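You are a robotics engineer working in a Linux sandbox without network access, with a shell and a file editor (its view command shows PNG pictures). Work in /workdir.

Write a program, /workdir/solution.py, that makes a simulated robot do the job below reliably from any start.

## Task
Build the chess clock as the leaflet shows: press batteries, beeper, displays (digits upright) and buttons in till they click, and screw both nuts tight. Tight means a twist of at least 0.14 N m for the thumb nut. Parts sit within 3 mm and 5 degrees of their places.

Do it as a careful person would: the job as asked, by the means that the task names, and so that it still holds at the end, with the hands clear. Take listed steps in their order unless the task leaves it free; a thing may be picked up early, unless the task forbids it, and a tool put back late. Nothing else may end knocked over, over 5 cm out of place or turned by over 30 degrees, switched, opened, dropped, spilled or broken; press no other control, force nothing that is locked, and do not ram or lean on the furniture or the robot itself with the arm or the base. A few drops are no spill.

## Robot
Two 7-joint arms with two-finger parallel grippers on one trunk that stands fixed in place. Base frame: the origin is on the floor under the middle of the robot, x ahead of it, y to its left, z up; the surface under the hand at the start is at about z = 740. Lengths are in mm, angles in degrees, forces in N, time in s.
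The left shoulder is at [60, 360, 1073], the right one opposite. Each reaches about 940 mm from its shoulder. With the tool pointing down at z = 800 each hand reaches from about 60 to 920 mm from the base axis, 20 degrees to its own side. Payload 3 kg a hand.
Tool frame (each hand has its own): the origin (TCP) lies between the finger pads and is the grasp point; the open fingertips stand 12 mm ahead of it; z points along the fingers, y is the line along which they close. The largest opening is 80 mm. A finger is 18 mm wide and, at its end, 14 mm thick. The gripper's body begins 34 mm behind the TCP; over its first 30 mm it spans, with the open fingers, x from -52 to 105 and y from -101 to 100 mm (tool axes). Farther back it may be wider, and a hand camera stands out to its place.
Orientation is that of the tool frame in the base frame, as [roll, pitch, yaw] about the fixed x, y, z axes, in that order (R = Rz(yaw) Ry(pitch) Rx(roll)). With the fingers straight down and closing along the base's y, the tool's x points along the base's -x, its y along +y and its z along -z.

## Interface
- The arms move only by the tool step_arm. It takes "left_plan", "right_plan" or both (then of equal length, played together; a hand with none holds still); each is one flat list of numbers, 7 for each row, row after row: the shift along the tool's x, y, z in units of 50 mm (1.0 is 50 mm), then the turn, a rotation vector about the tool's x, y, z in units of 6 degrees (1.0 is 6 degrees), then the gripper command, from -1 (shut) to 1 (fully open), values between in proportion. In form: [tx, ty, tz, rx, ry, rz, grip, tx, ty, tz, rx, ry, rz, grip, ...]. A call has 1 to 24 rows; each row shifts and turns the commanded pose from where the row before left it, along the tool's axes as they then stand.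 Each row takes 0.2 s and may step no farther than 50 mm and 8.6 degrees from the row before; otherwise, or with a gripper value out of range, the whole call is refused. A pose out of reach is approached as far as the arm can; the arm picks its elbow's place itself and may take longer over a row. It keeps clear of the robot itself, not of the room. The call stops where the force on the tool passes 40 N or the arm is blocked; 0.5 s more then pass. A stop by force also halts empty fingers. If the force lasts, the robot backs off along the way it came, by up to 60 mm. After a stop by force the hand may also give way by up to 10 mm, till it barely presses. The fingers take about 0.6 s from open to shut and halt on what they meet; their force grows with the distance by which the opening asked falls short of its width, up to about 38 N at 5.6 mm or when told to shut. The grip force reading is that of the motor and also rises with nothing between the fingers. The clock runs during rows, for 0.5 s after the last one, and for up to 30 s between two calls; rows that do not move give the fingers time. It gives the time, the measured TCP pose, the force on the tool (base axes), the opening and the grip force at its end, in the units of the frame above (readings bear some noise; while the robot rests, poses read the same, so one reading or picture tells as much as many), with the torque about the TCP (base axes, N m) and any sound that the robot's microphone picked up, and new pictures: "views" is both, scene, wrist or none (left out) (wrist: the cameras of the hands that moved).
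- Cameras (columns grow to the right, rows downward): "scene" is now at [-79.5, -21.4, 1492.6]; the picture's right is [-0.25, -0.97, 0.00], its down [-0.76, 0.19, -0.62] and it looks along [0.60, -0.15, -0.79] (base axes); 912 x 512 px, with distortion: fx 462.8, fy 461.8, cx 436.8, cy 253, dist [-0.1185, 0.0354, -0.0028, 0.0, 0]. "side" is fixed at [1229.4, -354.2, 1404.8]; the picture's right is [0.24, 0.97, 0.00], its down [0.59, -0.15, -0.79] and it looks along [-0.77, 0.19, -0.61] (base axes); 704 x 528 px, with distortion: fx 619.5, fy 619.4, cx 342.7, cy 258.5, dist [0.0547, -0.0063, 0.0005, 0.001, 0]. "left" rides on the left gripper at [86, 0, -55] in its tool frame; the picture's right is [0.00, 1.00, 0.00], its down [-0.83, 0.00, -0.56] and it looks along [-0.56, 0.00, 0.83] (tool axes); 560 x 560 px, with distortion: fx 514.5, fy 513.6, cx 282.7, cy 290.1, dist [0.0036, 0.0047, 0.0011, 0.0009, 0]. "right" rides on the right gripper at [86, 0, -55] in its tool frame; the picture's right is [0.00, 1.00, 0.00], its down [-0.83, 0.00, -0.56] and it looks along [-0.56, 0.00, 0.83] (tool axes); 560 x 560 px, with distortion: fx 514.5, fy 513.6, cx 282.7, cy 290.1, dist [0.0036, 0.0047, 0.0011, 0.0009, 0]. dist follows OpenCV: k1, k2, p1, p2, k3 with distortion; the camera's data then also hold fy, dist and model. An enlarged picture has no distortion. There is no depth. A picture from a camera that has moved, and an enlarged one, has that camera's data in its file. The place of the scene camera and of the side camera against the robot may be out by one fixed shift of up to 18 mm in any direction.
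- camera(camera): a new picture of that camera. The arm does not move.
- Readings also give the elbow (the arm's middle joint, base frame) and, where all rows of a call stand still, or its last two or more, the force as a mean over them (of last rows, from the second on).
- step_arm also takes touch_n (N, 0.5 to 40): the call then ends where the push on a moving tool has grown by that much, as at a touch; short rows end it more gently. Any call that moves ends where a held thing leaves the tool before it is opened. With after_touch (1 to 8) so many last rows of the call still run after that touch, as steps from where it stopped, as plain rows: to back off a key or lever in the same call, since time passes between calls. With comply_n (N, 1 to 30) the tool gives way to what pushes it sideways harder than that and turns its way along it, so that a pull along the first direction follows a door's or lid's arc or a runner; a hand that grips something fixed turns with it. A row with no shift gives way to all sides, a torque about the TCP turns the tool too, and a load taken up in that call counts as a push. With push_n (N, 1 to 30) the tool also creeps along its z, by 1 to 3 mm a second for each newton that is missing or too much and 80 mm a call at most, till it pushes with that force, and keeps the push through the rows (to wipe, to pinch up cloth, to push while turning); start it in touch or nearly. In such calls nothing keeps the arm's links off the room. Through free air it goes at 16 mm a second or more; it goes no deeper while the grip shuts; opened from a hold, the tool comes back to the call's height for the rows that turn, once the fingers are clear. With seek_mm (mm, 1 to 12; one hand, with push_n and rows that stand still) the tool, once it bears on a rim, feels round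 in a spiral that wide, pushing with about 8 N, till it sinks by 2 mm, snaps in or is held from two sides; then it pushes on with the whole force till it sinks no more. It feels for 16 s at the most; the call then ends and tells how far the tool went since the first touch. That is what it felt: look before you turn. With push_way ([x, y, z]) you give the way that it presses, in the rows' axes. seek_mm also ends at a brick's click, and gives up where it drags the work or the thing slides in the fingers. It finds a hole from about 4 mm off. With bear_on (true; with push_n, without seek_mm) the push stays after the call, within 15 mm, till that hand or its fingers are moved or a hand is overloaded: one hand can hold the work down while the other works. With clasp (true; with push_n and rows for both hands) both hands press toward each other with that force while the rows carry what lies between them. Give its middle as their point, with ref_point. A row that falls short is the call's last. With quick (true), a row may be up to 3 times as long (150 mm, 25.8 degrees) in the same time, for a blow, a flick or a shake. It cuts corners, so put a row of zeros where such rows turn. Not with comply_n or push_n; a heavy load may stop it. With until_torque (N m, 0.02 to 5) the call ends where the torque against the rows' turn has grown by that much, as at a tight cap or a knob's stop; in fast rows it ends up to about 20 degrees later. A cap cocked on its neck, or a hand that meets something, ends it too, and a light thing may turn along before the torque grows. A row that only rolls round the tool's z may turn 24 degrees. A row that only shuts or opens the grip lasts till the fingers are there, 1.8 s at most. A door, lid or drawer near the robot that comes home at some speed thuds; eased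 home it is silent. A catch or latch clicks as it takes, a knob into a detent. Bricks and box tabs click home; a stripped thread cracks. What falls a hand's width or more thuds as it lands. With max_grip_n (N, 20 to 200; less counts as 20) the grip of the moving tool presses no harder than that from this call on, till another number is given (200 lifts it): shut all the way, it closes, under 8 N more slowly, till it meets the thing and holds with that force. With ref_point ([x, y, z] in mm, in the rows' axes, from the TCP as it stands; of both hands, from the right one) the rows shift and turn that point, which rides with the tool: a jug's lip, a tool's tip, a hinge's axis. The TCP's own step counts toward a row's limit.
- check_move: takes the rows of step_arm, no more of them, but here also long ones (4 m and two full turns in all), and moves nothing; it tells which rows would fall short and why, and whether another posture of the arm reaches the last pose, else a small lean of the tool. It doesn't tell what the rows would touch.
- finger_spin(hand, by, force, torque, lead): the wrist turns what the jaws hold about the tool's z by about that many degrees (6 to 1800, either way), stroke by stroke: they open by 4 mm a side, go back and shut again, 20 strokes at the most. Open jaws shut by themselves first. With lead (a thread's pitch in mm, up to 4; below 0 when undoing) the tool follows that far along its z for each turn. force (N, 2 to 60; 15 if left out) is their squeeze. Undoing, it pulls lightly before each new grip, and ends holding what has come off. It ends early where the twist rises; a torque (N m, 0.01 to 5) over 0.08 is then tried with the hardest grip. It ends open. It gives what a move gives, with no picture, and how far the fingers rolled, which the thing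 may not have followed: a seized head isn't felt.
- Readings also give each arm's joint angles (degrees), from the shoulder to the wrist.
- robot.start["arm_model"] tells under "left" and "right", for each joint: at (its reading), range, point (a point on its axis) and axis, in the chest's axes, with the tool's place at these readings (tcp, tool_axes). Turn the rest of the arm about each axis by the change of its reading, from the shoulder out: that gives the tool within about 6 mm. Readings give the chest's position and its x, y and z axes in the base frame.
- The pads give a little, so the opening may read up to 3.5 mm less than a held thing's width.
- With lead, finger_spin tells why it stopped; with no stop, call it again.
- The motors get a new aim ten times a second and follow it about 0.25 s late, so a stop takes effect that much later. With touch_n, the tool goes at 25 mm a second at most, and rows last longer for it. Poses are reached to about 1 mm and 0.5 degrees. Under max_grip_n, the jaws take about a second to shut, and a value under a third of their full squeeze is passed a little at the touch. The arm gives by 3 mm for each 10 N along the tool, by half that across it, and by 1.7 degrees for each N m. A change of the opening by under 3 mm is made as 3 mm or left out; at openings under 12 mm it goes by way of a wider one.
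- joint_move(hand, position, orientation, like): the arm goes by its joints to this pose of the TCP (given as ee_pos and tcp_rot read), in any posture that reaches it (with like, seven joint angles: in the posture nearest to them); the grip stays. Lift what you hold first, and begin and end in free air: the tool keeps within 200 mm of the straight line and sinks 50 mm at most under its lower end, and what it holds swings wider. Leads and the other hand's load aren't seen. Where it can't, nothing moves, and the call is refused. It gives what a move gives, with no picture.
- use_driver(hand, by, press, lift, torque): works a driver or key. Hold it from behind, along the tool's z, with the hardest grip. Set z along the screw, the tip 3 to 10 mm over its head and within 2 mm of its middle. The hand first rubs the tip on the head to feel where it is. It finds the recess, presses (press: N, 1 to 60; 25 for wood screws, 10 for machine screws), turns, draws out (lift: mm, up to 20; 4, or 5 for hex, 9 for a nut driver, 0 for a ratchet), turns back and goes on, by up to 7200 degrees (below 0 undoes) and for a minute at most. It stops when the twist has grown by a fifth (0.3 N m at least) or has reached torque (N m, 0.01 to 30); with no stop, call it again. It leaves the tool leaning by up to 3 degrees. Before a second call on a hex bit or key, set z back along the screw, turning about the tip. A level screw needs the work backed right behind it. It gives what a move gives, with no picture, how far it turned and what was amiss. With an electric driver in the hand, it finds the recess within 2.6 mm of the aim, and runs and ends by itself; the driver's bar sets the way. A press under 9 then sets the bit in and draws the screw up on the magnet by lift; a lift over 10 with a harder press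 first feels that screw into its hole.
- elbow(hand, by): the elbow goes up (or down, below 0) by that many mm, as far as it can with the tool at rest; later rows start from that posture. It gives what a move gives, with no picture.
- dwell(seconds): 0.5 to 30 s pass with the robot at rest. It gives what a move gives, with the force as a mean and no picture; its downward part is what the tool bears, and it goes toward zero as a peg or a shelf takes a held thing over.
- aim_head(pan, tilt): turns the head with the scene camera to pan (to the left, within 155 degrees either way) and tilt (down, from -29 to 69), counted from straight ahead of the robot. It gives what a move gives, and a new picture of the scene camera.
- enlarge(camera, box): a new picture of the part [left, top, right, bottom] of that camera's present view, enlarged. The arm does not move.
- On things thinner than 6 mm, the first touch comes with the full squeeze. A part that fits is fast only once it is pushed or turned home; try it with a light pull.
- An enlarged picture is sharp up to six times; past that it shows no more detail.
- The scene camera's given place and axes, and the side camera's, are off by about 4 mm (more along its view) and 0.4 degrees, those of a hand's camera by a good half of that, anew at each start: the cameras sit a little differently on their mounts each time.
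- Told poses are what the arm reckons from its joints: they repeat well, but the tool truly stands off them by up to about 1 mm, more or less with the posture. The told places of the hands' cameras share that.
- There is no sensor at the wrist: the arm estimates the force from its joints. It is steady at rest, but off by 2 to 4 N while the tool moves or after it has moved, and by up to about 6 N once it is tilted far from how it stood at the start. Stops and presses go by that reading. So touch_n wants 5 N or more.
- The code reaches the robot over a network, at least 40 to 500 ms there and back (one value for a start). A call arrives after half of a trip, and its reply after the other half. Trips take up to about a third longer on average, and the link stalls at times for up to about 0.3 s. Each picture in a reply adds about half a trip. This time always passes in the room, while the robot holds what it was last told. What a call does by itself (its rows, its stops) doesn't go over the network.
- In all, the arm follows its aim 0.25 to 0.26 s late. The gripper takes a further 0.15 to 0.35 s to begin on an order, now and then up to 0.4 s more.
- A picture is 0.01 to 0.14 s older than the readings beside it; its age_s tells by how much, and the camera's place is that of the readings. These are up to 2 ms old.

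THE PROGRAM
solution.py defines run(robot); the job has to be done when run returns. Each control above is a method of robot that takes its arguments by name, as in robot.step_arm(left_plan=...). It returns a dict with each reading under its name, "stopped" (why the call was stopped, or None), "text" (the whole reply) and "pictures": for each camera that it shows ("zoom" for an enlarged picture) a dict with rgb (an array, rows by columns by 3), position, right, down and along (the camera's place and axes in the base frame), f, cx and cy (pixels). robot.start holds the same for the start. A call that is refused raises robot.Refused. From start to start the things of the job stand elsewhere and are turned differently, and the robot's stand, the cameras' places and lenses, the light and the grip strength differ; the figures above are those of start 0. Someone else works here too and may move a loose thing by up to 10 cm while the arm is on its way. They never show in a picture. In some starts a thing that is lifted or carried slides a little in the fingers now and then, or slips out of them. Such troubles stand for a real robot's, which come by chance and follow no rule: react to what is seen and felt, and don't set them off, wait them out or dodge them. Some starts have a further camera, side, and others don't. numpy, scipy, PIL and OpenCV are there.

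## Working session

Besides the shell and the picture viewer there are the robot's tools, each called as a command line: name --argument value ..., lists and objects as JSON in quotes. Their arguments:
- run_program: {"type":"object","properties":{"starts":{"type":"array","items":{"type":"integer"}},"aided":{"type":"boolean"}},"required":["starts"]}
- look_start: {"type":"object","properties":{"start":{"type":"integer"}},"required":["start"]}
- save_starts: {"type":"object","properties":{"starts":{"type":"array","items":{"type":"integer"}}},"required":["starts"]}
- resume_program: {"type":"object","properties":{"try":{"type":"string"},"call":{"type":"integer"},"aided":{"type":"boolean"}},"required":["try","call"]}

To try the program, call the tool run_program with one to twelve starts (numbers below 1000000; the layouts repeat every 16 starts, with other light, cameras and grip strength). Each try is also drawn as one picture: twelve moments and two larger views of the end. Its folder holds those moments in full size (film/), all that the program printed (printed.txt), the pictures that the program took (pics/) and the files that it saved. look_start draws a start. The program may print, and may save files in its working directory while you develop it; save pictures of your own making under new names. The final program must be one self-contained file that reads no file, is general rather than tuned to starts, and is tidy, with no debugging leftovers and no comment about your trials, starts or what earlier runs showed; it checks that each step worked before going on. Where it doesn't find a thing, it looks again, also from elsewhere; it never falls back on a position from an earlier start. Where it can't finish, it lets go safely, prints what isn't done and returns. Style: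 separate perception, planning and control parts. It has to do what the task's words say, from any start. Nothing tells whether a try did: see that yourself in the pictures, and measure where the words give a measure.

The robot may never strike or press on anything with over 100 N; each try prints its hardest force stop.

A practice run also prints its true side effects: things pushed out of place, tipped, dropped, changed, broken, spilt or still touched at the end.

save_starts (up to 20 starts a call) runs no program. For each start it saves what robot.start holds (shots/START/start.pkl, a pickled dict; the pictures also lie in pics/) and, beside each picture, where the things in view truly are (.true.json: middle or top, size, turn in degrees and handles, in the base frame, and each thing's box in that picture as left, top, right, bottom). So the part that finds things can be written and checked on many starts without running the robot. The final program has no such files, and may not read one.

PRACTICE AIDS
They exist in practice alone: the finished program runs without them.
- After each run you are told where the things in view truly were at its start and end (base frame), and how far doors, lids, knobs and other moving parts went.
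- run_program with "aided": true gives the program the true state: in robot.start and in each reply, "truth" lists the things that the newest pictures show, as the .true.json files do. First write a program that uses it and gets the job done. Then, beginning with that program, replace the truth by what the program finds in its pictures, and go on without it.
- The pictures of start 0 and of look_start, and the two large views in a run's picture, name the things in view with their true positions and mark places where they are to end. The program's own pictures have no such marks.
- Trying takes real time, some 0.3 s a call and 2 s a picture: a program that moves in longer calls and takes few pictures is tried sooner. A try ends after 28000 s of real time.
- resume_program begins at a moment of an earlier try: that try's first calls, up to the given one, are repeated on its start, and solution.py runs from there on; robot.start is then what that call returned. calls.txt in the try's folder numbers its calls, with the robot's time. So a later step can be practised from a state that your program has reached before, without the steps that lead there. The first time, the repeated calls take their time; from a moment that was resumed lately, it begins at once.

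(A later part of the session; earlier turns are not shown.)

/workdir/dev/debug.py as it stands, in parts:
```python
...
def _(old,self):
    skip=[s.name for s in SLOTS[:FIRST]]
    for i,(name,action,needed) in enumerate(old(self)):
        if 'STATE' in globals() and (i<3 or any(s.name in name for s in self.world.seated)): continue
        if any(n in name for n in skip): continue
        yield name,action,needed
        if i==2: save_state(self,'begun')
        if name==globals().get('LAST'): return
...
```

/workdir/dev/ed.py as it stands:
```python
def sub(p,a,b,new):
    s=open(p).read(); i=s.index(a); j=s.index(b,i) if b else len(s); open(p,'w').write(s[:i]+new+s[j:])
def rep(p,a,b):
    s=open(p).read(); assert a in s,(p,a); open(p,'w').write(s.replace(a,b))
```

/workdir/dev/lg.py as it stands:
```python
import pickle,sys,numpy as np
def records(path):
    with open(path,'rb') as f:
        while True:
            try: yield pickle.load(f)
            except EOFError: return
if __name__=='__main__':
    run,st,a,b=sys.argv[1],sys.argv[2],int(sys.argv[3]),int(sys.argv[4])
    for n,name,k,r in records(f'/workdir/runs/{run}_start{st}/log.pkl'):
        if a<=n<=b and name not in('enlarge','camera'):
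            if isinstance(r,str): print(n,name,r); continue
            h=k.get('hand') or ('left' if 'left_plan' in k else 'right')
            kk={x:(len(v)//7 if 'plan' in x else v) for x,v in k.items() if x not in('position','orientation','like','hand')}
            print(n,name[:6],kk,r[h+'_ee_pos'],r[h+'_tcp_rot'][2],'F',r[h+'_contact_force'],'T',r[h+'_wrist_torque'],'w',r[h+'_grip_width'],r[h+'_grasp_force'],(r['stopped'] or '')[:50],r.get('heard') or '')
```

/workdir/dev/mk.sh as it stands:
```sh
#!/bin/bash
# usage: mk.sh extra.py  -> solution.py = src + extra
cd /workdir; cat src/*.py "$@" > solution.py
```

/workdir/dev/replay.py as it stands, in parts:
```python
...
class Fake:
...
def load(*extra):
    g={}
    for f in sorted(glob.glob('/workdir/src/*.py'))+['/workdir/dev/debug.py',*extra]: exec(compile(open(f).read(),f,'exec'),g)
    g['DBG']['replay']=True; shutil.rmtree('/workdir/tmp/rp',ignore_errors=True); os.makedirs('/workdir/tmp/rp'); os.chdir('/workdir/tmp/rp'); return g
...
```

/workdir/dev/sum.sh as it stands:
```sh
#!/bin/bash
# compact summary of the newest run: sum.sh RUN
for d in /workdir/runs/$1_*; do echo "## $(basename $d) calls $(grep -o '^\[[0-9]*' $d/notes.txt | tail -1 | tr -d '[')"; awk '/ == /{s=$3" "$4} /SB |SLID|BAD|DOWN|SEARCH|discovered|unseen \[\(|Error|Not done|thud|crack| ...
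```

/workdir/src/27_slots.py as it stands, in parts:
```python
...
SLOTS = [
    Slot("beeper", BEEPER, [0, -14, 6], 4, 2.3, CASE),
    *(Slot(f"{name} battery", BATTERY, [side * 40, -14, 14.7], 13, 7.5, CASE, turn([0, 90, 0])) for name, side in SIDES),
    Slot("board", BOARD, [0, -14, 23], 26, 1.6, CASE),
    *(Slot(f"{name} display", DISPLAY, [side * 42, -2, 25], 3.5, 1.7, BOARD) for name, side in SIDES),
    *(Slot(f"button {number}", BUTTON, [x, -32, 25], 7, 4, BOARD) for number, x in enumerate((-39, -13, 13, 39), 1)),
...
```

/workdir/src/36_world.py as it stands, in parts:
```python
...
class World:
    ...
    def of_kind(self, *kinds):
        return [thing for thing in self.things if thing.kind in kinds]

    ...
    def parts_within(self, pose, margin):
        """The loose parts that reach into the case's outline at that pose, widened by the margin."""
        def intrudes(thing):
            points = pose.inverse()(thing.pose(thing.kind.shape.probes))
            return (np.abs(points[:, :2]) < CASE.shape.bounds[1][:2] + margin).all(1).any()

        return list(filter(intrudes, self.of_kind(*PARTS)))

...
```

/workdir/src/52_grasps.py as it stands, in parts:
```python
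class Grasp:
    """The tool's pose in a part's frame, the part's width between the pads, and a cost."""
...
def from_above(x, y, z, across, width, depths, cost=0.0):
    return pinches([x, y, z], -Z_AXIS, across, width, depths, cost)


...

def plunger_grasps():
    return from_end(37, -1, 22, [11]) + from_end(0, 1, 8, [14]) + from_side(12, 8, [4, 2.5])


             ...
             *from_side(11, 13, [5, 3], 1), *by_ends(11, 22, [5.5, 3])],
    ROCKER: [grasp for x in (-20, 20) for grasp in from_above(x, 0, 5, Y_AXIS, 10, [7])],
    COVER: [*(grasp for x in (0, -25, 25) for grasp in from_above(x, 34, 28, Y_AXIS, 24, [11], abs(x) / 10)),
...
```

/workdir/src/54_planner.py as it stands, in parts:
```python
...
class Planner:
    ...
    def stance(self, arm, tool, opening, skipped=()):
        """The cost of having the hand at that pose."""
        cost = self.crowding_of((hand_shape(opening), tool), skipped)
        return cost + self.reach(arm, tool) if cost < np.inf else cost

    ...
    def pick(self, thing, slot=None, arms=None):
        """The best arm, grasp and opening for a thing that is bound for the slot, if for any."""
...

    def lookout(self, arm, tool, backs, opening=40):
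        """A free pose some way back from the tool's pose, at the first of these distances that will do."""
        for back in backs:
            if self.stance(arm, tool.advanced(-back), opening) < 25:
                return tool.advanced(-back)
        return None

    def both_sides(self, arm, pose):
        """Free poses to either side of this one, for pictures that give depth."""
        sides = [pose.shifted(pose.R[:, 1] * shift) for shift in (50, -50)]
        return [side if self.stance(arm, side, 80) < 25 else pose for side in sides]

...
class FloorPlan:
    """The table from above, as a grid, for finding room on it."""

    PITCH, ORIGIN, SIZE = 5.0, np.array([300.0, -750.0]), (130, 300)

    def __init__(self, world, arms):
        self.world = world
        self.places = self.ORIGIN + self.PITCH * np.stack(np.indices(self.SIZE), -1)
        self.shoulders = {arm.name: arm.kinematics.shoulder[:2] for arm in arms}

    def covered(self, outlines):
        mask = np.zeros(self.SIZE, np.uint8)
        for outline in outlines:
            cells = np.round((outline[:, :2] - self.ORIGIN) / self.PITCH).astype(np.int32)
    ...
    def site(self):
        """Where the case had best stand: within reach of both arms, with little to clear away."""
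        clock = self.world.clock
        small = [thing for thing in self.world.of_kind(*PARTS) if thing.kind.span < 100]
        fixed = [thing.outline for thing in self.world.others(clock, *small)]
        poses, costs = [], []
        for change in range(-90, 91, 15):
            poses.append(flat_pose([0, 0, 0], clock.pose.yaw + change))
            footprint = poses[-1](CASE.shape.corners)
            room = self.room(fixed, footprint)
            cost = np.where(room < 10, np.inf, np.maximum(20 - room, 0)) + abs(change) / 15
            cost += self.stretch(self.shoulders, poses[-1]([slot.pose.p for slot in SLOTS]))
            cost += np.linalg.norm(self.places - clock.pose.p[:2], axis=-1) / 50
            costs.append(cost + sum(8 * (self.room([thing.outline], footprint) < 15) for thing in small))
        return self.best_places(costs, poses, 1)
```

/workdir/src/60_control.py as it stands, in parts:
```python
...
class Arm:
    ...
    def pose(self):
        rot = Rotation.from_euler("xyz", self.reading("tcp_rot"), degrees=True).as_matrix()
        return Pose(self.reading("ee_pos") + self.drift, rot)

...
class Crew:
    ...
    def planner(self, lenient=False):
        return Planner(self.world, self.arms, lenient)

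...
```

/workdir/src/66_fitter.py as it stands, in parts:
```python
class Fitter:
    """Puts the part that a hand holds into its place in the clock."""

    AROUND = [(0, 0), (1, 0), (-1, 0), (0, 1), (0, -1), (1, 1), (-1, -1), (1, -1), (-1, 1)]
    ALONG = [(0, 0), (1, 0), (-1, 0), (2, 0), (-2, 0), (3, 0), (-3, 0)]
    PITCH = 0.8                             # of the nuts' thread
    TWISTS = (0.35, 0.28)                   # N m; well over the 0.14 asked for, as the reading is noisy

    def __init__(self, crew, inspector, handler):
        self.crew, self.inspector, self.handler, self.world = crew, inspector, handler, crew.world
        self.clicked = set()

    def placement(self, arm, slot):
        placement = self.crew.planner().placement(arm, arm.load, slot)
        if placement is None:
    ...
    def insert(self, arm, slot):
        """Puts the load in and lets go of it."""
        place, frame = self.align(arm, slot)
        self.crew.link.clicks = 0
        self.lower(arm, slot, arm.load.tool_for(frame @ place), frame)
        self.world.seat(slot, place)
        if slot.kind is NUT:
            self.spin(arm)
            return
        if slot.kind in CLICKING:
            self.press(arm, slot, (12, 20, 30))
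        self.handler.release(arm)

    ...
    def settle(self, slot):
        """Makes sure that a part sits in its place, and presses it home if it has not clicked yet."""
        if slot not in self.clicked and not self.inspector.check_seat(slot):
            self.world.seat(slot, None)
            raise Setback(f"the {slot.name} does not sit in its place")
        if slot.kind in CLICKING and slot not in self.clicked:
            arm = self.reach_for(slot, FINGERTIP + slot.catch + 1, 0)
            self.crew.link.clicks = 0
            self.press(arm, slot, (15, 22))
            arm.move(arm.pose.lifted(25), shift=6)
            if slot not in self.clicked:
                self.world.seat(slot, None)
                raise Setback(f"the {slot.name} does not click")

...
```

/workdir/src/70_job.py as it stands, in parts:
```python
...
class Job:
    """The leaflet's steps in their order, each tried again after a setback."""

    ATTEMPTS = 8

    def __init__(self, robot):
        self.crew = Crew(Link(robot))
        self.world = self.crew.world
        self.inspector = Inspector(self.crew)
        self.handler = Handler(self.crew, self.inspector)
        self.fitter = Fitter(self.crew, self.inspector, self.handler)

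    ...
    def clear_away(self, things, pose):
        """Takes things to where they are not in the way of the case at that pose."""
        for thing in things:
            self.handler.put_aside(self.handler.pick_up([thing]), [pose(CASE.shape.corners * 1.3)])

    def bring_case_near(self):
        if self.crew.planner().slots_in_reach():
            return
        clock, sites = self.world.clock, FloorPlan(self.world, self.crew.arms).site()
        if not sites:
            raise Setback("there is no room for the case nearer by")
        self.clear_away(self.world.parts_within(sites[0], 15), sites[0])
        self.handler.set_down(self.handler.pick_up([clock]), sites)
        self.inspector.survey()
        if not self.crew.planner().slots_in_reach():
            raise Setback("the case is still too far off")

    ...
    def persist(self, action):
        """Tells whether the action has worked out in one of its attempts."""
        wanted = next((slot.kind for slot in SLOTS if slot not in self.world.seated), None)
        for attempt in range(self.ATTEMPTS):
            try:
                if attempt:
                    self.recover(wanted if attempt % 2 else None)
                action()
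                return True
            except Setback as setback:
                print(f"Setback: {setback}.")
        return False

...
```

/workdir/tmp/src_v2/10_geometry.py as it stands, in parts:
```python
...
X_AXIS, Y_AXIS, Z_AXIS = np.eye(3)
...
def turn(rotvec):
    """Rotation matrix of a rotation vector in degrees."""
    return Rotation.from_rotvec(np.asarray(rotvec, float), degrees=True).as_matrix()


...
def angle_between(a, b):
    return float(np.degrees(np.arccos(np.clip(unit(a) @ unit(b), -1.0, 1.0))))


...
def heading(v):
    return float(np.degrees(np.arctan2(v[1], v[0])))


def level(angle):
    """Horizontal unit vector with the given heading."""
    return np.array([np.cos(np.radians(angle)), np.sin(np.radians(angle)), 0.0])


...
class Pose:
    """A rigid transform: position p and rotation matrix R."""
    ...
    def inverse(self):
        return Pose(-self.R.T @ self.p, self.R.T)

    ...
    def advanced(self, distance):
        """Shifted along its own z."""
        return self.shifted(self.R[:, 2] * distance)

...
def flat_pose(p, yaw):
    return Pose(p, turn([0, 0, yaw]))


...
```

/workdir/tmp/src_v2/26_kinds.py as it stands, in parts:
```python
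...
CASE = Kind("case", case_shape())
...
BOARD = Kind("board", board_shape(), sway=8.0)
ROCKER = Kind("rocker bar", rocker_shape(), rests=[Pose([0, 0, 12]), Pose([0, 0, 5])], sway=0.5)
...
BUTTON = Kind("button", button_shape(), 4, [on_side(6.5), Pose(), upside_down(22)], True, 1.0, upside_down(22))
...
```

```bash
cd /workdir && python3 - <<'E'
import sys; sys.path.insert(0,'dev')
from ed import *
p='src/66_fitter.py'
rep(p,"    AROUND = [(0, 0), (1, 0), (-1, 0), (0, 1), (0, -1), (1, 1), (-1, -1), (1, -1), (-1, 1)]\n",
      "    AROUND = sorted(itertools.product(range(-2, 3), repeat=2), key=np.linalg.norm)[:21]\n")
rep(p,"TWISTS = (0.35, 0.28)                   #","TWISTS = (0.35, 0.28, 0.22)             #")
rep(p,"(12, 20, 30)","(12, 20, 28)")
rep(p,"(15, 22))","(20, 28, 34))")
rep('src/27_slots.py',"3.5, 1.7, BOARD","3.5, 2.9, BOARD")
p='src/52_grasps.py'
rep(p,"def plunger_grasps():",'''def rocker_grasps():
    """Beside the axle; best with the axle on the camera's side of the fingers."""
    grasps = [grasp for x in (-20, 20) for grasp in from_above(x, 0, 5, Y_AXIS, 10, [7])]
    return [Grasp(grasp.pose, grasp.width, grasp.cost + 8 * (grasp.pose.inverse().p[0] < 0)) for grasp in grasps]


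def plunger_grasps():''')
rep(p,"    ROCKER: [grasp for x in (-20, 20) for grasp in from_above(x, 0, 5, Y_AXIS, 10, [7])],","    ROCKER: rocker_grasps(),")
p='src/54_planner.py'
sub(p,"    def lookout(self","    def both_sides",'''    def lookout(self, arm, tool, backs):
        """A free pose at one of these distances back from the tool's; near the trunk it leans in from farther out."""
        across = level(heading(tool.p - arm.kinematics.shoulder) + 90)
        poses = (Pose(tool.p, turn(lean * across) @ tool.R).advanced(-back) for lean in (0, 12, 24) for back in backs)
        return next((pose for pose in poses if self.stance(arm, pose, 40) < 25), None)

''')
rep(p,"footprint) < 15) for thing in small))","footprint) < self.ELBOW_ROOM) for thing in small))")
rep(p,"    PITCH, ORIGIN, SIZE = 5.0, np.array([300.0, -750.0]), (130, 300)\n","    PITCH, ORIGIN, SIZE = 5.0, np.array([300.0, -750.0]), (130, 300)\n    ELBOW_ROOM = 30                         # to be kept free of parts round the case\n")
p='src/70_job.py'
rep(p,"parts_within(sites[0], 15)","parts_within(sites[0], FloorPlan.ELBOW_ROOM)")
rep(p,"ATTEMPTS = 8","ATTEMPTS = 10")
rep(p,"[pose(CASE.shape.corners * 1.3)]","[pose(CASE.shape.corners * [1.3, 1.5, 1])]")
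rep(p,"            except Setback as setback:\n","            except (Setback, ValueError, IndexError, cv2.error) as setback:\n")
rep('dev/debug.py',"        yield name,action,needed\n","""        def traced(action=action):
            try: action()
            except Setback: raise
            except Exception: traceback.print_exc(file=_sys.stdout); raise
        yield name,traced,needed
""")
E
grep -n "lookout(" src/*.py; cat > tmp/t1.py <<'E'
import sys; sys.path.insert(0,'/workdir/dev')
from replay import *
import numpy as np
g=load(); globals().update(g)
run_='/workdir/runs/031_start0'
g['STATE']=pickle.load(open(glob.glob(run_+'/s*_button_3.pkl')[0],'rb'))
job=Job(Fake(run_)); W=job.world
b=W.of_kind(BUTTON)[0]; print(b.pose)
for xy in ((380,-335),(360,-360),(400,300),(390,-100)):
  for yaw in (0,45,90):
    rest=[r for r in BUTTON.rests if 80<r.tilt<100][0]
    b.pose=flat_pose([*xy,740],yaw)@rest
    P=job.crew.planner(); pk=P.pick(b,SLOTS[9])
    if not pk: print(xy,yaw,'none'); continue
    out=[]
    for backs in ((150,120,90),(65,80,100)):
        L=P.lookout(pk.arm,pk.tool,backs); out.append(L and (round(angle_between(L.R[:,2],pk.tool.R[:,2])),round(np.linalg.norm(L.p-pk.tool.p))))
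    print(xy,yaw,pk.arm.name,round(pk.cost),out)
E
python3 tmp/t1.py
```

```text
src/54_planner.py:203:    def lookout(self, arm, tool, backs):
src/54_planner.py:214:    def clock_lookout(self, arm, tool, point):
src/64_handler.py:8:        pose = self.crew.planner().lookout(pick.arm, pick.tool, backs)
src/66_fitter.py:23:        lookout = self.crew.planner().clock_lookout(arm, arm.load.tool_for(clock.pose @ place), clock.pose(place.p))
at [ 396.3 -373.7  746.4], turned -87.4, tilted 89.0
(380, -335) 0 right 19 [(0, 120), (12, 65)]
(380, -335) 45 right 20 [(0, 120), (0, 100)]
(380, -335) 90 right 20 [(0, 150), (0, 100)]
(360, -360) 0 right 20 [(0, 150), (0, 80)]
(360, -360) 45 right 20 [(0, 150), (0, 80)]
(360, -360) 90 right 20 [(0, 150), (0, 80)]
(400, 300) 0 left 17 [(0, 150), (0, 65)]
(400, 300) 45 left 17 [(0, 150), (0, 65)]
(400, 300) 90 left 17 [(0, 150), (0, 65)]
(390, -100) 0 left 15 [(0, 150), (0, 65)]
(390, -100) 45 right 24 [(0, 150), (0, 65)]
(390, -100) 90 right 17 [(0, 150), (0, 65)]
```

```bash
cd /workdir && cp -r src tmp/src_v3 && cat tmp/first.py && dev/mk.sh dev/debug.py tmp/first.py && python3 -c "import ast;ast.parse(open('solution.py').read())" && df -h /workdir | tail -1
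```

```text
FIRST=0
/dev/vda        252G  6.7G   75G   9% /
```

run_program --starts '[34,36,37,38,42,43,44,45,46,47]' --aided true

```text
start 34: the program ran to its end; ended at 2374 s after 1123 calls; force stops 0; side effects: none; picture: runs/032_start34/film.png
truly, at the start (base frame, mm): clock case middle [790.0, -53.0, 764.0], turned -90.0 degrees; circuit board middle [846.0, 225.0, 753.0], turned -174.0 degrees; rocker bar middle [672.0, -280.0, 760.0], turned -90.0 degrees; clock cover middle [838.0, -382.0, 754.0], turned 37.0 degrees; white plunger middle [604.0, -532.0, 758.0], turned -100.0 degrees; black plunger middle [836.0, -245.0, 758.0], turned -58.0 degrees; battery middle [677.0, 29.0, 747.0], turned -177.0 degrees; battery middle [562.0, 32.0, 747.0], turned 160.0 degrees; beeper middle [697.0, -18.0, 747.0], turned -23.0 degrees; clock display middle [583.0, -85.0, 747.0], turned 78.0 degrees; clock display middle [694.0, -152.0, 747.0], turned 40.0 degrees; push button middle [532.0, -428.0, 746.0], turned 120.0 degrees; push button middle [616.0, -161.0, 746.0], turned -18.0 degrees; push button middle [627.0, -238.0, 754.0], turned -147.0 degrees; push button middle [754.0, -220.0, 746.0], turned 133.0 degrees; thumb nut middle [645.0, -36.0, 747.0], turned 122.0 degrees
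truly, at the end (base frame, mm): clock case middle [592.0, -44.0, 764.0], turned -91.0 degrees; circuit board middle [578.0, -43.0, 770.0], turned -91.0 degrees; rocker bar middle [625.0, -44.0, 770.0], turned -91.0 degrees; clock cover middle [592.0, -43.0, 780.0], turned -91.0 degrees; white plunger middle [627.0, 6.0, 794.0], turned -57.0 degrees; black plunger middle [625.0, -95.0, 793.0], turned -29.0 degrees; battery middle [578.0, -4.0, 755.0], turned 89.0 degrees; battery middle [577.0, -84.0, 755.0], turned 89.0 degrees; beeper middle [578.0, -44.0, 753.0], turned -40.0 degrees; clock display middle [591.0, -1.0, 773.0], turned -91.0 degrees; clock display middle [589.0, -85.0, 773.0], turned -91.0 degrees; push button middle [559.0, -82.0, 777.0], turned 117.0 degrees; push button middle [560.0, -30.0, 777.0], turned -123.0 degrees; push button middle [560.0, -56.0, 777.0], turned -48.0 degrees; push button middle [561.0, -4.0, 777.0], turned 1.0 degrees; thumb nut middle [561.0, 30.0, 788.0], turned -114.0 degrees
The chess clock is built.

start 36: the program ran to its end; ended at 2554 s after 1086 calls; force stops 0; side effects: none; picture: runs/032_start36/film.png
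truly, at the start (base frame, mm): clock case middle [610.0, -30.0, 764.0], turned -90.0 degrees; circuit board middle [599.0, 169.0, 763.0], turned -168.0 degrees; rocker bar middle [572.0, -230.0, 760.0], turned -90.0 degrees; clock cover middle [790.0, -337.0, 754.0], turned -30.0 degrees; white plunger middle [481.0, -50.0, 758.0], turned 117.0 degrees; black plunger middle [426.0, -258.0, 758.0], turned -174.0 degrees; battery middle [499.0, 58.0, 747.0], turned -48.0 degrees; battery middle [760.0, 169.0, 747.0], turned 135.0 degrees; beeper middle [516.0, -90.0, 747.0], turned 152.0 degrees; clock display middle [433.0, 202.0, 747.0], turned 110.0 degrees; clock display middle [698.0, 4.0, 747.0], turned 77.0 degrees; push button middle [760.0, -60.0, 746.0], turned -87.0 degrees; push button middle [541.0, -288.0, 754.0], turned -166.0 degrees; push button middle [548.0, -136.0, 746.0], turned -2.0 degrees; push button middle [690.0, -477.0, 746.0], turned -175.0 degrees; thumb nut middle [449.0, -437.0, 747.0], turned 173.0 degrees
truly, at the end (base frame, mm): clock case middle [605.0, -29.0, 764.0], turned -88.0 degrees; circuit board middle [591.0, -30.0, 770.0], turned -88.0 degrees; rocker bar middle [638.0, -28.0, 770.0], turned -88.0 degrees; clock cover middle [605.0, -29.0, 780.0], turned -88.0 degrees; white plunger middle [639.0, 22.0, 794.0], turned 134.0 degrees; black plunger middle [641.0, -78.0, 793.0], turned -158.0 degrees; battery middle [592.0, -69.0, 755.0], turned -89.0 degrees; battery middle [590.0, 11.0, 755.0], turned 91.0 degrees; beeper middle [591.0, -29.0, 753.0], turned 124.0 degrees; clock display middle [604.0, -71.0, 773.0], turned -88.0 degrees; clock display middle [602.0, 13.0, 773.0], turned -88.0 degrees; push button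 middle [573.0, -17.0, 777.0], turned -4.0 degrees; push button middle [574.0, -43.0, 777.0], turned -42.0 degrees; push button middle [572.0, 9.0, 777.0], turned -6.0 degrees; push button middle [574.0, -69.0, 777.0], turned -44.0 degrees; thumb nut middle [575.0, -103.0, 788.0], turned -169.0 degrees
The chess clock is built.

start 37: the program ran to its end; ended at 1660 s after 883 calls; force stops 0; side effects: none; picture: runs/032_start37/film.png
truly, at the start (base frame, mm): clock case middle [587.0, -93.0, 764.0], turned -87.0 degrees; circuit board middle [750.0, 259.0, 759.0], turned 14.0 degrees; rocker bar middle [572.0, -280.0, 760.0], turned -90.0 degrees; clock cover middle [726.0, -316.0, 754.0], turned -77.0 degrees; white plunger middle [601.0, -447.0, 766.0], turned -140.0 degrees; black plunger middle [651.0, -442.0, 758.0], turned 37.0 degrees; battery middle [465.0, 281.0, 747.0], turned 39.0 degrees; battery middle [554.0, 40.0, 747.0], turned 11.0 degrees; beeper middle [501.0, -156.0, 747.0], turned 67.0 degrees; clock display middle [510.0, 114.0, 751.0], turned -50.0 degrees; clock display middle [608.0, 121.0, 755.0], turned -19.0 degrees; push button middle [630.0, -330.0, 746.0], turned -166.0 degrees; push button middle [713.0, -52.0, 746.0], turned 108.0 degrees; push button middle [690.0, -147.0, 746.0], turned 5.0 degrees; push button middle [560.0, -534.0, 746.0], turned 48.0 degrees; thumb nut middle [444.0, -299.0, 747.0], turned 174.0 degrees
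truly, at the end (base frame, mm): clock case middle [584.0, -101.0, 764.0], turned -88.0 degrees; circuit board middle [569.0, -102.0, 770.0], turned -88.0 degrees; rocker bar middle [618.0, -99.0, 770.0], turned 92.0 degrees; clock cover middle [584.0, -102.0, 780.0], turned -88.0 degrees; white plunger middle [617.0, -50.0, 794.0], turned -92.0 degrees; black plunger middle [620.0, -150.0, 793.0], turned 8.0 degrees; battery middle [568.0, -61.0, 755.0], turned 92.0 degrees; battery middle [571.0, -141.0, 755.0], turned 92.0 degrees; beeper middle [570.0, -101.0, 753.0], turned 130.0 degrees; clock display middle [583.0, -143.0, 773.0], turned -88.0 degrees; clock display middle [580.0, -59.0, 773.0], turned -88.0 degrees; push button middle [552.0, -115.0, 777.0], turned 135.0 degrees; push button middle [551.0, -89.0, 777.0], turned -135.0 degrees; push button middle [550.0, -63.0, 777.0], turned 3.0 degrees; push button middle [553.0, -141.0, 777.0], turned -131.0 degrees; thumb nut middle [554.0, -175.0, 788.0], turned -153.0 degrees
The chess clock is built.

start 38: the program ran to its end; ended at 1673 s after 807 calls; force stops 0; side effects: none; picture: runs/032_start38/film.png
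truly, at the start (base frame, mm): clock case middle [518.0, -144.0, 764.0], turned -76.0 degrees; circuit board middle [703.0, -155.0, 747.0], turned 83.0 degrees; rocker bar middle [539.0, -336.0, 760.0], turned -89.0 degrees; clock cover middle [649.0, -347.0, 754.0], turned -89.0 degrees; white plunger middle [478.0, -449.0, 766.0], turned -143.0 degrees; black plunger middle [500.0, -619.0, 758.0], turned 124.0 degrees; battery middle [665.0, -16.0, 747.0], turned 89.0 degrees; battery middle [402.0, -111.0, 747.0], turned -24.0 degrees; beeper middle [475.0, 115.0, 755.0], turned -39.0 degrees; clock display middle [407.0, -36.0, 747.0], turned 72.0 degrees; clock display middle [650.0, 180.0, 755.0], turned 36.0 degrees; push button middle [740.0, -338.0, 746.0], turned 143.0 degrees; push button middle [625.0, -167.0, 746.0], turned 57.0 degrees; push button middle [415.0, -189.0, 746.0], turned 172.0 degrees; push button middle [639.0, -492.0, 746.0], turned 179.0 degrees; thumb nut middle [501.0, -350.0, 755.0], turned 68.0 degrees
truly, at the end (base frame, mm): clock case middle [516.0, -147.0, 764.0], turned -77.0 degrees; circuit board middle [503.0, -150.0, 770.0], turned -77.0 degrees; rocker bar middle [550.0, -139.0, 770.0], turned -76.0 degrees; clock cover middle [517.0, -147.0, 780.0], turned -77.0 degrees; white plunger middle [539.0, -91.0, 794.0], turned -85.0 degrees; black plunger middle [562.0, -188.0, 793.0], turned 167.0 degrees; battery middle [493.0, -112.0, 755.0], turned 103.0 degrees; battery middle [512.0, -189.0, 755.0], turned -77.0 degrees; beeper middle [503.0, -151.0, 753.0], turned -12.0 degrees; clock display middle [524.0, -189.0, 773.0], turned -77.0 degrees; clock display middle [505.0, -107.0, 773.0], turned -77.0 degrees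; push button middle [494.0, -193.0, 777.0], turned 43.0 degrees; push button middle [482.0, -142.0, 777.0], turned 56.0 degrees; push button middle [477.0, -117.0, 777.0], turned -165.0 degrees; push button middle [488.0, -167.0, 777.0], turned -31.0 degrees; thumb nut middle [468.0, -84.0, 788.0], turned 60.0 degrees
The chess clock is built.

start 42: the program ran to its end; ended at 1988 s after 818 calls; force stops 0; side effects: none; picture: runs/032_start42/film.png
truly, at the start (base frame, mm): clock case middle [660.0, -30.0, 764.0], turned -90.0 degrees; circuit board middle [789.0, 167.0, 752.0], turned 78.0 degrees; rocker bar middle [609.0, -219.0, 760.0], turned -91.0 degrees; clock cover middle [802.0, -305.0, 754.0], turned -106.0 degrees; white plunger middle [569.0, -235.0, 766.0], turned -15.0 degrees; black plunger middle [618.0, -482.0, 758.0], turned -115.0 degrees; battery middle [613.0, 137.0, 754.0], turned -96.0 degrees; battery middle [654.0, 142.0, 755.0], turned 76.0 degrees; beeper middle [756.0, 344.0, 755.0], turned 22.0 degrees; clock display middle [509.0, 187.0, 747.0], turned -106.0 degrees; clock display middle [761.0, -64.0, 747.0], turned 167.0 degrees; push button middle [573.0, 96.0, 746.0], turned -101.0 degrees; push button middle [628.0, -324.0, 754.0], turned 89.0 degrees; push button middle [737.0, -168.0, 746.0], turned -58.0 degrees; push button middle [699.0, -150.0, 746.0], turned 120.0 degrees; thumb nut middle [561.0, -97.0, 747.0], turned -134.0 degrees
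truly, at the end (base frame, mm): clock case middle [661.0, -33.0, 764.0], turned -92.0 degrees; circuit board middle [647.0, -32.0, 770.0], turned -92.0 degrees; rocker bar middle [696.0, -34.0, 770.0], turned -92.0 degrees; clock cover middle [662.0, -32.0, 780.0], turned -92.0 degrees; white plunger middle [697.0, 17.0, 793.0], turned -2.0 degrees; black plunger middle [695.0, -83.0, 794.0], turned -72.0 degrees; battery middle [646.0, -73.0, 755.0], turned -92.0 degrees; battery middle [648.0, 7.0, 755.0], turned 88.0 degrees; beeper middle [647.0, -33.0, 753.0], turned -40.0 degrees; clock display middle [661.0, 9.0, 773.0], turned -92.0 degrees; clock display middle [658.0, -75.0, 773.0], turned -92.0 degrees; push button middle [631.0, 7.0, 777.0], turned 3.0 degrees; push button middle [628.0, -71.0, 777.0], turned -32.0 degrees; push button middle [629.0, -45.0, 777.0], turned -47.0 degrees; push button middle [630.0, -19.0, 777.0], turned -136.0 degrees; thumb nut middle [627.0, -105.0, 788.0], turned -137.0 degrees
The chess clock is built.

start 43: the program ran to its end; ended at 2173 s after 1044 calls; force stops 0; side effects: none; picture: runs/032_start43/film.png
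truly, at the start (base frame, mm): clock case middle [553.0, -17.0, 764.0], turned 177.0 degrees; circuit board middle [728.0, 108.0, 747.0], turned -110.0 degrees; rocker bar middle [572.0, -180.0, 760.0], turned -90.0 degrees; clock cover middle [705.0, -201.0, 754.0], turned -95.0 degrees; white plunger middle [651.0, -331.0, 758.0], turned 138.0 degrees; black plunger middle [802.0, -254.0, 758.0], turned 166.0 degrees; battery middle [617.0, 401.0, 755.0], turned -25.0 degrees; battery middle [528.0, 307.0, 755.0], turned -14.0 degrees; beeper middle [597.0, 102.0, 747.0], turned -93.0 degrees; clock display middle [753.0, 279.0, 751.0], turned 139.0 degrees; clock display middle [519.0, 171.0, 752.0], turned -124.0 degrees; push button middle [529.0, 104.0, 746.0], turned -177.0 degrees; push button middle [440.0, -223.0, 746.0], turned 153.0 degrees; push button middle [533.0, -438.0, 746.0], turned 171.0 degrees; push button middle [436.0, -160.0, 746.0], turned -89.0 degrees; thumb nut middle [622.0, -334.0, 750.0], turned -91.0 degrees
truly, at the end (base frame, mm): clock case middle [553.0, -21.0, 764.0], turned 177.0 degrees; circuit board middle [555.0, -7.0, 770.0], turned 177.0 degrees; rocker bar middle [552.0, -55.0, 770.0], turned 177.0 degrees; clock cover middle [554.0, -22.0, 780.0], turned 177.0 degrees; white plunger middle [603.0, -58.0, 793.0], turned -165.0 degrees; black plunger middle [503.0, -53.0, 794.0], turned -171.0 degrees; battery middle [514.0, -5.0, 755.0], turned -4.0 degrees; battery middle [594.0, -10.0, 755.0], turned -3.0 degrees; beeper middle [554.0, -7.0, 753.0], turned -18.0 degrees; clock display middle [596.0, -22.0, 773.0], turned 177.0 degrees; clock display middle [512.0, -17.0, 773.0], turned 177.0 degrees; push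 button middle [569.0, 10.0, 777.0], turned 135.0 degrees; push button middle [517.0, 13.0, 777.0], turned 169.0 degrees; push button middle [595.0, 9.0, 777.0], turned -89.0 degrees; push button middle [543.0, 11.0, 777.0], turned -154.0 degrees; thumb nut middle [482.0, 15.0, 788.0], turned 180.0 degrees
The chess clock is built.

start 44: the program ran to its end; ended at 1173 s after 723 calls; force stops 0; side effects: none; picture: runs/032_start44/film.png
truly, at the start (base frame, mm): clock case middle [656.0, 73.0, 764.0], turned 1.0 degrees; circuit board middle [759.0, 212.0, 759.0], turned -141.0 degrees; rocker bar middle [622.0, -180.0, 760.0], turned -90.0 degrees; clock cover middle [774.0, -167.0, 754.0], turned -172.0 degrees; white plunger middle [734.0, -281.0, 758.0], turned 66.0 degrees; black plunger middle [552.0, -52.0, 758.0], turned -75.0 degrees; battery middle [494.0, 320.0, 747.0], turned 157.0 degrees; battery middle [697.0, -47.0, 747.0], turned -12.0 degrees; beeper middle [515.0, 97.0, 747.0], turned -55.0 degrees; clock display middle [502.0, 183.0, 747.0], turned 122.0 degrees; clock display middle [645.0, 402.0, 747.0], turned -94.0 degrees; push button middle [814.0, 73.0, 746.0], turned 152.0 degrees; push button middle [763.0, -25.0, 746.0], turned 102.0 degrees; push button middle [532.0, -175.0, 754.0], turned -97.0 degrees; push button middle [633.0, -466.0, 746.0], turned -150.0 degrees; thumb nut middle [526.0, -434.0, 747.0], turned 122.0 degrees
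truly, at the end (base frame, mm): clock case middle [656.0, 73.0, 764.0], turned 1.0 degrees; circuit board middle [657.0, 58.0, 770.0], turned 0.0 degrees; rocker bar middle [622.0, -180.0, 760.0], turned -90.0 degrees; clock cover middle [774.0, -167.0, 754.0], turned -172.0 degrees; white plunger middle [734.0, -281.0, 758.0], turned 66.0 degrees; black plunger middle [552.0, -52.0, 758.0], turned -75.0 degrees; battery middle [617.0, 58.0, 755.0], turned -179.0 degrees; battery middle [697.0, 59.0, 755.0], turned 1.0 degrees; beeper middle [657.0, 59.0, 753.0], turned -6.0 degrees; clock display middle [615.0, 70.0, 773.0], turned 0.0 degrees; clock display middle [617.0, 341.0, 760.0], turned -148.0 degrees; push button middle [814.0, 73.0, 746.0], turned 152.0 degrees; push button middle [763.0, -25.0, 746.0], turned 102.0 degrees; push button middle [532.0, -175.0, 754.0], turned -97.0 degrees; push button middle [633.0, -466.0, 746.0], turned -150.0 degrees; thumb nut middle [526.0, -434.0, 747.0], turned 122.0 degrees
Not done: put the right display in; put the button 1 in; put the button 2 in; put the button 3 in; put the button 4 in; put the rocker bar in; put the cover in;

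start 45: the program ran to its end; ended at 1554 s after 868 calls; force stops 0; side effects: none; picture: runs/032_start45/film.png
truly, at the start (base frame, mm): clock case middle [633.0, 39.0, 764.0], turned -91.0 degrees; circuit board middle [671.0, 227.0, 762.0], turned 85.0 degrees; rocker bar middle [566.0, -158.0, 760.0], turned -88.0 degrees; clock cover middle [704.0, -198.0, 754.0], turned -97.0 degrees; white plunger middle [787.0, -369.0, 758.0], turned 93.0 degrees; black plunger middle [560.0, -394.0, 758.0], turned 17.0 degrees; battery middle [516.0, 447.0, 747.0], turned 17.0 degrees; battery middle [491.0, 196.0, 755.0], turned 162.0 degrees; beeper middle [434.0, 228.0, 747.0], turned 69.0 degrees; clock display middle [521.0, 64.0, 747.0], turned 103.0 degrees; clock display middle [460.0, 106.0, 747.0], turned -90.0 degrees; push button middle [754.0, 78.0, 746.0], turned -82.0 degrees; push button middle [468.0, 17.0, 746.0], turned -54.0 degrees; push button middle [591.0, -249.0, 754.0], turned -102.0 degrees; push button middle [528.0, -124.0, 754.0], turned -60.0 degrees; thumb nut middle [425.0, -372.0, 747.0], turned -2.0 degrees
truly, at the end (base frame, mm): clock case middle [632.0, 38.0, 764.0], turned -91.0 degrees; circuit board middle [618.0, 38.0, 770.0], turned -91.0 degrees; rocker bar middle [666.0, 37.0, 770.0], turned -90.0 degrees; clock cover middle [632.0, 38.0, 780.0], turned -91.0 degrees; white plunger middle [667.0, 88.0, 793.0], turned 137.0 degrees; black plunger middle [666.0, -12.0, 794.0], turned 46.0 degrees; battery middle [619.0, 78.0, 755.0], turned -91.0 degrees; battery middle [617.0, -2.0, 755.0], turned -91.0 degrees; beeper middle [618.0, 38.0, 753.0], turned 37.0 degrees; clock display middle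 [630.0, -4.0, 773.0], turned -91.0 degrees; clock display middle [631.0, 80.0, 773.0], turned -91.0 degrees; push button middle [600.0, 25.0, 777.0], turned 149.0 degrees; push button middle [600.0, -1.0, 777.0], turned 57.0 degrees; push button middle [600.0, 51.0, 777.0], turned -135.0 degrees; push button middle [601.0, 77.0, 777.0], turned 2.0 degrees; thumb nut middle [599.0, -35.0, 788.0], turned -1.0 degrees
The chess clock is built.

start 46: the program ran to its end; ended at 1952 s after 858 calls; force stops 0; side effects: none; picture: runs/032_start46/film.png
truly, at the start (base frame, mm): clock case middle [635.0, 65.0, 764.0], turned 11.0 degrees; circuit board middle [778.0, 283.0, 752.0], turned -90.0 degrees; rocker bar middle [622.0, -180.0, 760.0], turned -90.0 degrees; clock cover middle [850.0, -320.0, 754.0], turned -26.0 degrees; white plunger middle [522.0, -186.0, 766.0], turned -169.0 degrees; black plunger middle [523.0, -350.0, 766.0], turned 7.0 degrees; battery middle [497.0, 176.0, 747.0], turned -136.0 degrees; battery middle [609.0, 395.0, 755.0], turned 170.0 degrees; beeper middle [563.0, -51.0, 747.0], turned -42.0 degrees; clock display middle [498.0, 258.0, 747.0], turned -130.0 degrees; clock display middle [600.0, 222.0, 755.0], turned -6.0 degrees; push button middle [783.0, -88.0, 746.0], turned 10.0 degrees; push button middle [513.0, -17.0, 746.0], turned -111.0 degrees; push button middle [517.0, -64.0, 746.0], turned 178.0 degrees; push button middle [537.0, -112.0, 754.0], turned -69.0 degrees; thumb nut middle [775.0, -196.0, 747.0], turned -120.0 degrees
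truly, at the end (base frame, mm): clock case middle [634.0, 59.0, 764.0], turned 10.0 degrees; circuit board middle [637.0, 46.0, 770.0], turned 10.0 degrees; rocker bar middle [628.0, 92.0, 770.0], turned -170.0 degrees; clock cover middle [634.0, 60.0, 780.0], turned 10.0 degrees; white plunger middle [579.0, 84.0, 794.0], turned -144.0 degrees; black plunger middle [677.0, 102.0, 793.0], turned 48.0 degrees; battery middle [597.0, 39.0, 755.0], turned 10.0 degrees; battery middle [676.0, 52.0, 755.0], turned 10.0 degrees; beeper middle [636.0, 46.0, 753.0], turned -92.0 degrees; clock display middle [593.0, 50.0, 773.0], turned 10.0 degrees; clock display middle [676.0, 65.0, 773.0], turned 10.0 degrees; push button middle [627.0, 26.0, 777.0], turned -25.0 degrees; push button middle [602.0, 21.0, 777.0], turned 102.0 degrees; push button middle [653.0, 30.0, 777.0], turned -126.0 degrees; push button middle [678.0, 35.0, 777.0], turned -7.0 degrees; thumb nut middle [567.0, 15.0, 788.0], turned -148.0 degrees
The chess clock is built.

start 47: the program ran to its end; ended at 1892 s after 994 calls; force stops 0; side effects: none; picture: runs/032_start47/film.png
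truly, at the start (base frame, mm): clock case middle [671.0, 12.0, 764.0], turned -178.0 degrees; circuit board middle [719.0, 171.0, 759.0], turned -59.0 degrees; rocker bar middle [586.0, -163.0, 760.0], turned -91.0 degrees; clock cover middle [724.0, -242.0, 754.0], turned -90.0 degrees; white plunger middle [458.0, -210.0, 758.0], turned 103.0 degrees; black plunger middle [563.0, -431.0, 758.0], turned -92.0 degrees; battery middle [454.0, 116.0, 747.0], turned -116.0 degrees; battery middle [526.0, 38.0, 747.0], turned -136.0 degrees; beeper middle [559.0, 329.0, 755.0], turned 164.0 degrees; clock display middle [522.0, 249.0, 755.0], turned -91.0 degrees; clock display middle [581.0, 414.0, 747.0], turned -19.0 degrees; push button middle [462.0, 242.0, 746.0], turned -125.0 degrees; push button middle [553.0, -111.0, 754.0], turned -19.0 degrees; push button middle [736.0, -399.0, 746.0], turned -2.0 degrees; push button middle [450.0, -36.0, 746.0], turned 74.0 degrees; thumb nut middle [662.0, -119.0, 747.0], turned 177.0 degrees
truly, at the end (base frame, mm): clock case middle [674.0, 10.0, 764.0], turned -176.0 degrees; circuit board middle [673.0, 24.0, 770.0], turned -176.0 degrees; rocker bar middle [676.0, -23.0, 770.0], turned -176.0 degrees; clock cover middle [674.0, 10.0, 780.0], turned -176.0 degrees; white plunger middle [726.0, -20.0, 794.0], turned 104.0 degrees; black plunger middle [627.0, -27.0, 793.0], turned -44.0 degrees; battery middle [633.0, 21.0, 755.0], turned 4.0 degrees; battery middle [713.0, 27.0, 755.0], turned 4.0 degrees; beeper middle [673.0, 24.0, 753.0], turned -163.0 degrees; clock display middle [632.0, 9.0, 773.0], turned -176.0 degrees; clock display middle [716.0, 15.0, 773.0], turned -176.0 degrees; push button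 middle [659.0, 41.0, 777.0], turned 55.0 degrees; push button middle [633.0, 39.0, 777.0], turned -88.0 degrees; push button middle [711.0, 44.0, 777.0], turned -85.0 degrees; push button middle [685.0, 43.0, 777.0], turned 139.0 degrees; thumb nut middle [599.0, 37.0, 788.0], turned -35.0 degrees
The chess clock is built.
```

```bash
cd /workdir; dev/sum.sh 032 120 | grep -v "SLID\|DOWN\|! step" | cut -c1-135
```

```text
## 032_start34 calls 1121
  : [161]  SB the beeper is not where it was
  right nut: [990]  SB the right nut does not get tight
## 032_start36 calls 1084
  : [11]  survey unseen [('leaflet', 1), ('rocker bar', 1), ('black plunger', 1)]
  : [33]  survey unseen [('leaflet', 1), ('rocker bar', 1)]
  board : [164]  discovered rocker bar [572.6, -185.5, 760.0] 0
  button 1: [278]  SB the right fingers met something
  button 1: [288]  survey unseen [('leaflet', 1), ('button', 1)]
  button 1: [303]  SB the right fingers met something
  button 1: [313]  survey unseen [('leaflet', 1), ('button', 2)]
  button 2: [388]  SEARCH button
  button 2: [397]  discovered button [760.5, -62.5, 746.5] 90
  button 2: [413]  SB the right fingers met something
  button 2: [425]  survey unseen [('leaflet', 1), ('button', 1)]
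  button 3: [501]  SB the button is out of reach
  button 3: [513]  survey unseen [('button', 2)]
  button 3: [513]  SEARCH button
  button 3: [549]  discovered button [540.5, -288.8, 754.6] 90
  button 3: [555]  discovered button [408.8, -275.8, 746.5] 90
  button 4: [611]  SB the button is not where it was
  button 4: [621]  survey unseen [('leaflet', 1), ('button', 1)]
  button 4: [621]  SEARCH button
  button 4: [642]  discovered button [907.3, 177.9, 746.5] 90
  button 4: [645]  SB the button is not where it was
  button 4: [655]  survey unseen [('leaflet', 1), ('button', 1)]
  button 4: [655]  SEARCH button
  button 4: [678]  discovered button [907.3, 178.7, 746.5] 90
  button 4: [683]  SB the button is not where it was
  button 4: [694]  survey unseen [('leaflet', 1)]
  button 4: [694]  SB the button is out of reach
  button 4: [702]  survey unseen [('leaflet', 1)]
  button 4: [702]  SB the button is out of reach
  button 4: [710]  survey unseen [('leaflet', 1)]
  button 4: [710]  SB the button is out of reach
  button 4: [718]  survey unseen [('leaflet', 1)]
  button 4: [718]  SB the button is out of reach
  button 4: [726]  survey unseen [('leaflet', 1)]
  button 4: [726]  SB the button is out of reach
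  button 4: [734]  survey unseen [('leaflet', 1)]
  rocker bar: [786]  SB the rocker bar is out of reach
  rocker bar: [798]  survey unseen [('leaflet', 1)]
## 032_start37 calls 881
  rocker bar: [561]  SB the rocker bar does not go in
  rocker bar: [579]  SB there is no room for the fingers round the rocker bar
  rocker bar: [591]  survey unseen [('rocker bar', 1)]
  rocker bar: [591]  SEARCH rocker bar
  rocker bar: [594]  discovered rocker bar [483.3, -97.2, 752.1] 0
## 032_start38 calls 805
  : [11]  survey unseen [('display', 1)]
  right display: [247]  SB the display is not where it was
  right display: [257]  survey unseen [('display', 1)]
  right display: [257]  SEARCH display
  right display: [260]  discovered display [408.3, -35.9, 746.6] 3
## 032_start42 calls 816
## 032_start43 calls 1042
  right nut: [732]  SB the nut has slid in the fingers
  right nut: [759]  SB the nut has slid in the fingers
  right nut: [795]  SB the nut has slid in the fingers
  right nut: [872]  SB the right nut cannot be brought to the clock
## 032_start44 calls 721
  : [11]  survey unseen [('button', 1)]
  : [32]  survey unseen [('button', 1)]
  right battery: [135]  SB the fingers closed to 0.0 mm on the battery
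  right battery: [145]  survey unseen [('button', 1)]
  left display: [230]  SB the left arm was stopped: stopped in row 10 (left hand): the held thing left the tool; the commanded pose is 
  left display: [240]  survey unseen [('display', 1), ('button', 1)]
  right display: [277]  SEARCH display
  right display: [312]  discovered button [865.5, -630.0, 746.5] 90
  right display: [312]  SB no display is to be seen
  right display: [322]  survey unseen [('display', 1)]
  right display: [322]  SEARCH display
  right display: [357]  SB no display is to be seen
  right display: [367]  survey unseen [('display', 1), ('button', 1)]
  right display: [367]  SEARCH display
  right display: [382]  discovered button [813.9, 74.0, 746.5] 90
  right display: [404]  SB no display is to be seen
  right display: [414]  survey unseen [('display', 1)]
  right display: [414]  SEARCH display
  right display: [449]  SB no display is to be seen
  right display: [459]  survey unseen [('display', 1), ('button', 1)]
  right display: [459]  SEARCH display
  right display: [474]  discovered button [817.9, 71.9, 746.5] 90
  right display: [494]  SB no display is to be seen
  right display: [504]  survey unseen [('display', 1), ('button', 1)]
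  right display: [504]  SEARCH display
  right display: [519]  discovered button [817.5, 71.9, 746.5] 90
  right display: [539]  SB no display is to be seen
  right display: [549]  survey unseen [('display', 1), ('button', 1)]
  right display: [549]  SEARCH display
  right display: [584]  SB no display is to be seen
  right display: [594]  survey unseen [('display', 1), ('button', 1)]
  right display: [594]  SEARCH display
  right display: [631]  SB no display is to be seen
  right display: [641]  survey unseen [('display', 1), ('button', 1)]
  right display: [641]  SEARCH display
  right display: [656]  discovered button [814.5, 73.6, 746.5] 90
  right display: [676]  SB no display is to be seen
  right display: [686]  survey unseen [('display', 1), ('button', 1)]
  right display: [686]  SEARCH display
  right display: [721]  SB no display is to be seen
  right display: Not done: put the right display in; put the button 1 in; put the button 2 in; put the button 3 in; put the button 4 in
## 032_start45 calls 866
  : [17]  survey unseen [('button', 1)]
  : [38]  survey unseen [('button', 1)]
  button 1: [298]  SB the button is not where it was
## 032_start46 calls 856
## 032_start47 calls 992
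  cover : [592]  SB the right arm was stopped: stopped in row 7 (right hand): the held thing left the tool; the commanded pose is 
  cover : [619]  SB the right arm was stopped: stopped in row 11 (right hand): the held thing left the tool; the commanded pose is
  cover : [629]  survey unseen [('nut', 1)]
  right nut: [736]  SEARCH nut
  right nut: [739]  discovered nut [673.0, -116.6, 749.8] 90
  right nut: [758]  SB the fingers closed to 0.0 mm on the nut
  right nut: [787]  SB the nut has slid in the fingers
```

```bash
cd /workdir && cat > dev/tr.py <<'E'
import sys,json; sys.path.insert(0,'/workdir/dev')
from lg import records
# tr.py RUN START name a b : truth of things with that name, printed when it changes
run,st,nm,a,b=sys.argv[1],sys.argv[2],sys.argv[3],int(sys.argv[4]),int(sys.argv[5]); last=None
for n,name,k,r in records(f'/workdir/runs/{run}_start{st}/log.pkl'):
    if a<=n<=b and isinstance(r,dict) and r.get('truth'):
        s=' '.join(f"{[int(x) for x in t.get('centre',t.get('top',[]))]}y{t.get('yaw',0):.0f}t{t.get('tilt')}" for t in r['truth'] if nm in t['name'])
        if s!=last: print(n,s)
        last=s
E
python3 dev/tr.py 032 44 display 215 245 | tail -8; cat src/26_kinds.py; python3 - <<'E'
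import cv2
im=cv2.imread('/workdir/runs/032_start44/o0240_survey.jpg'); print(im.shape); cv2.imwrite('/workdir/tmp/a.png',cv2.resize(im,None,fx=1400/im.shape[1],fy=1400/im.shape[1],interpolation=cv2.INTER_AREA))
E
```

```text
215 [502, 183, 747]y122t0 [645, 402, 747]y-94t0
229 [502, 183, 747]y122t0 [646, 409, 777]y-94t0
230 [502, 183, 747]y122t0 [617, 340, 761]y-147t171
231 [502, 183, 747]y122t0 [617, 341, 760]y-148t169
TABLE_Z = 740.0
TRAY_HEIGHT = 8.0


class Kind:
    """A sort of thing: its shape, how many there are, and how it comes to rest."""

    def __init__(self, name, shape, count=1, rests=None, round_=False, sway=0.2, twin=None):
        self.name, self.shape, self.count = name, shape, count
        self.round = round_                 # the same at every turn about its z
        self.sway = sway                    # how far it may be tilted on a tray's ridges
        self.twin = twin                    # the turn after which it looks nearly the same
        self.rests = rests or [Pose()]      # on a level surface at z = 0; the first is the usual
        low, high = shape.bounds
        self.middle, self.span = (low + high) / 2, float(np.linalg.norm(high - low))
        self.large = self.span > 150


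def on_side(height, tip=90.0):
    """A round thing that lies with its origin at that height."""
    return Pose([0, 0, height], turn([0, tip, 0]))


def upside_down(height):
    return on_side(height, 180)


CASE = Kind("case", case_shape())
COVER = Kind("cover", cover_shape(), sway=1.0)
BOARD = Kind("board", board_shape(), sway=8.0)
ROCKER = Kind("rocker bar", rocker_shape(), rests=[Pose([0, 0, 12]), Pose([0, 0, 5])], sway=0.5)
DISPLAY = Kind("display", display_shape(), 2, sway=8.0, twin=flat_pose([0, 0, 0], 180))
BATTERY = Kind("battery", battery_shape(), 2, [on_side(7.25)], True, 6.0)
NUT = Kind("nut", nut_shape(), 2, [Pose(), on_side(9.85), upside_down(14)], True)
BUTTON = Kind("button", button_shape(), 4, [on_side(6.5), Pose(), upside_down(22)], True, 1.0, upside_down(22))
WHITE_PLUNGER = Kind("white plunger", plunger_shape("white"), 1, [Pose(), on_side(3.8, 74), upside_down(37)], True)
BLACK_PLUNGER = Kind("black plunger", plunger_shape("black"), 1, WHITE_PLUNGER.rests, True)
BEEPER = Kind("beeper", beeper_shape(), 1, [Pose(), on_side(8), upside_down(15)], True, twin=upside_down(15))
SQUARE_TRAY = Kind("square tray", square_tray_shape())
LONG_TRAY = Kind("long tray", long_tray_shape())
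LEAFLET = Kind("leaflet", leaflet_shape(), rests=[Pose([0, 0, 3], turn([60, 0, 0]))])

TRAYS = [SQUARE_TRAY, LONG_TRAY]
PARTS = [COVER, BOARD, ROCKER, DISPLAY, BATTERY, NUT, WHITE_PLUNGER, BUTTON, BLACK_PLUNGER, BEEPER]


(847, 2295, 3)
```

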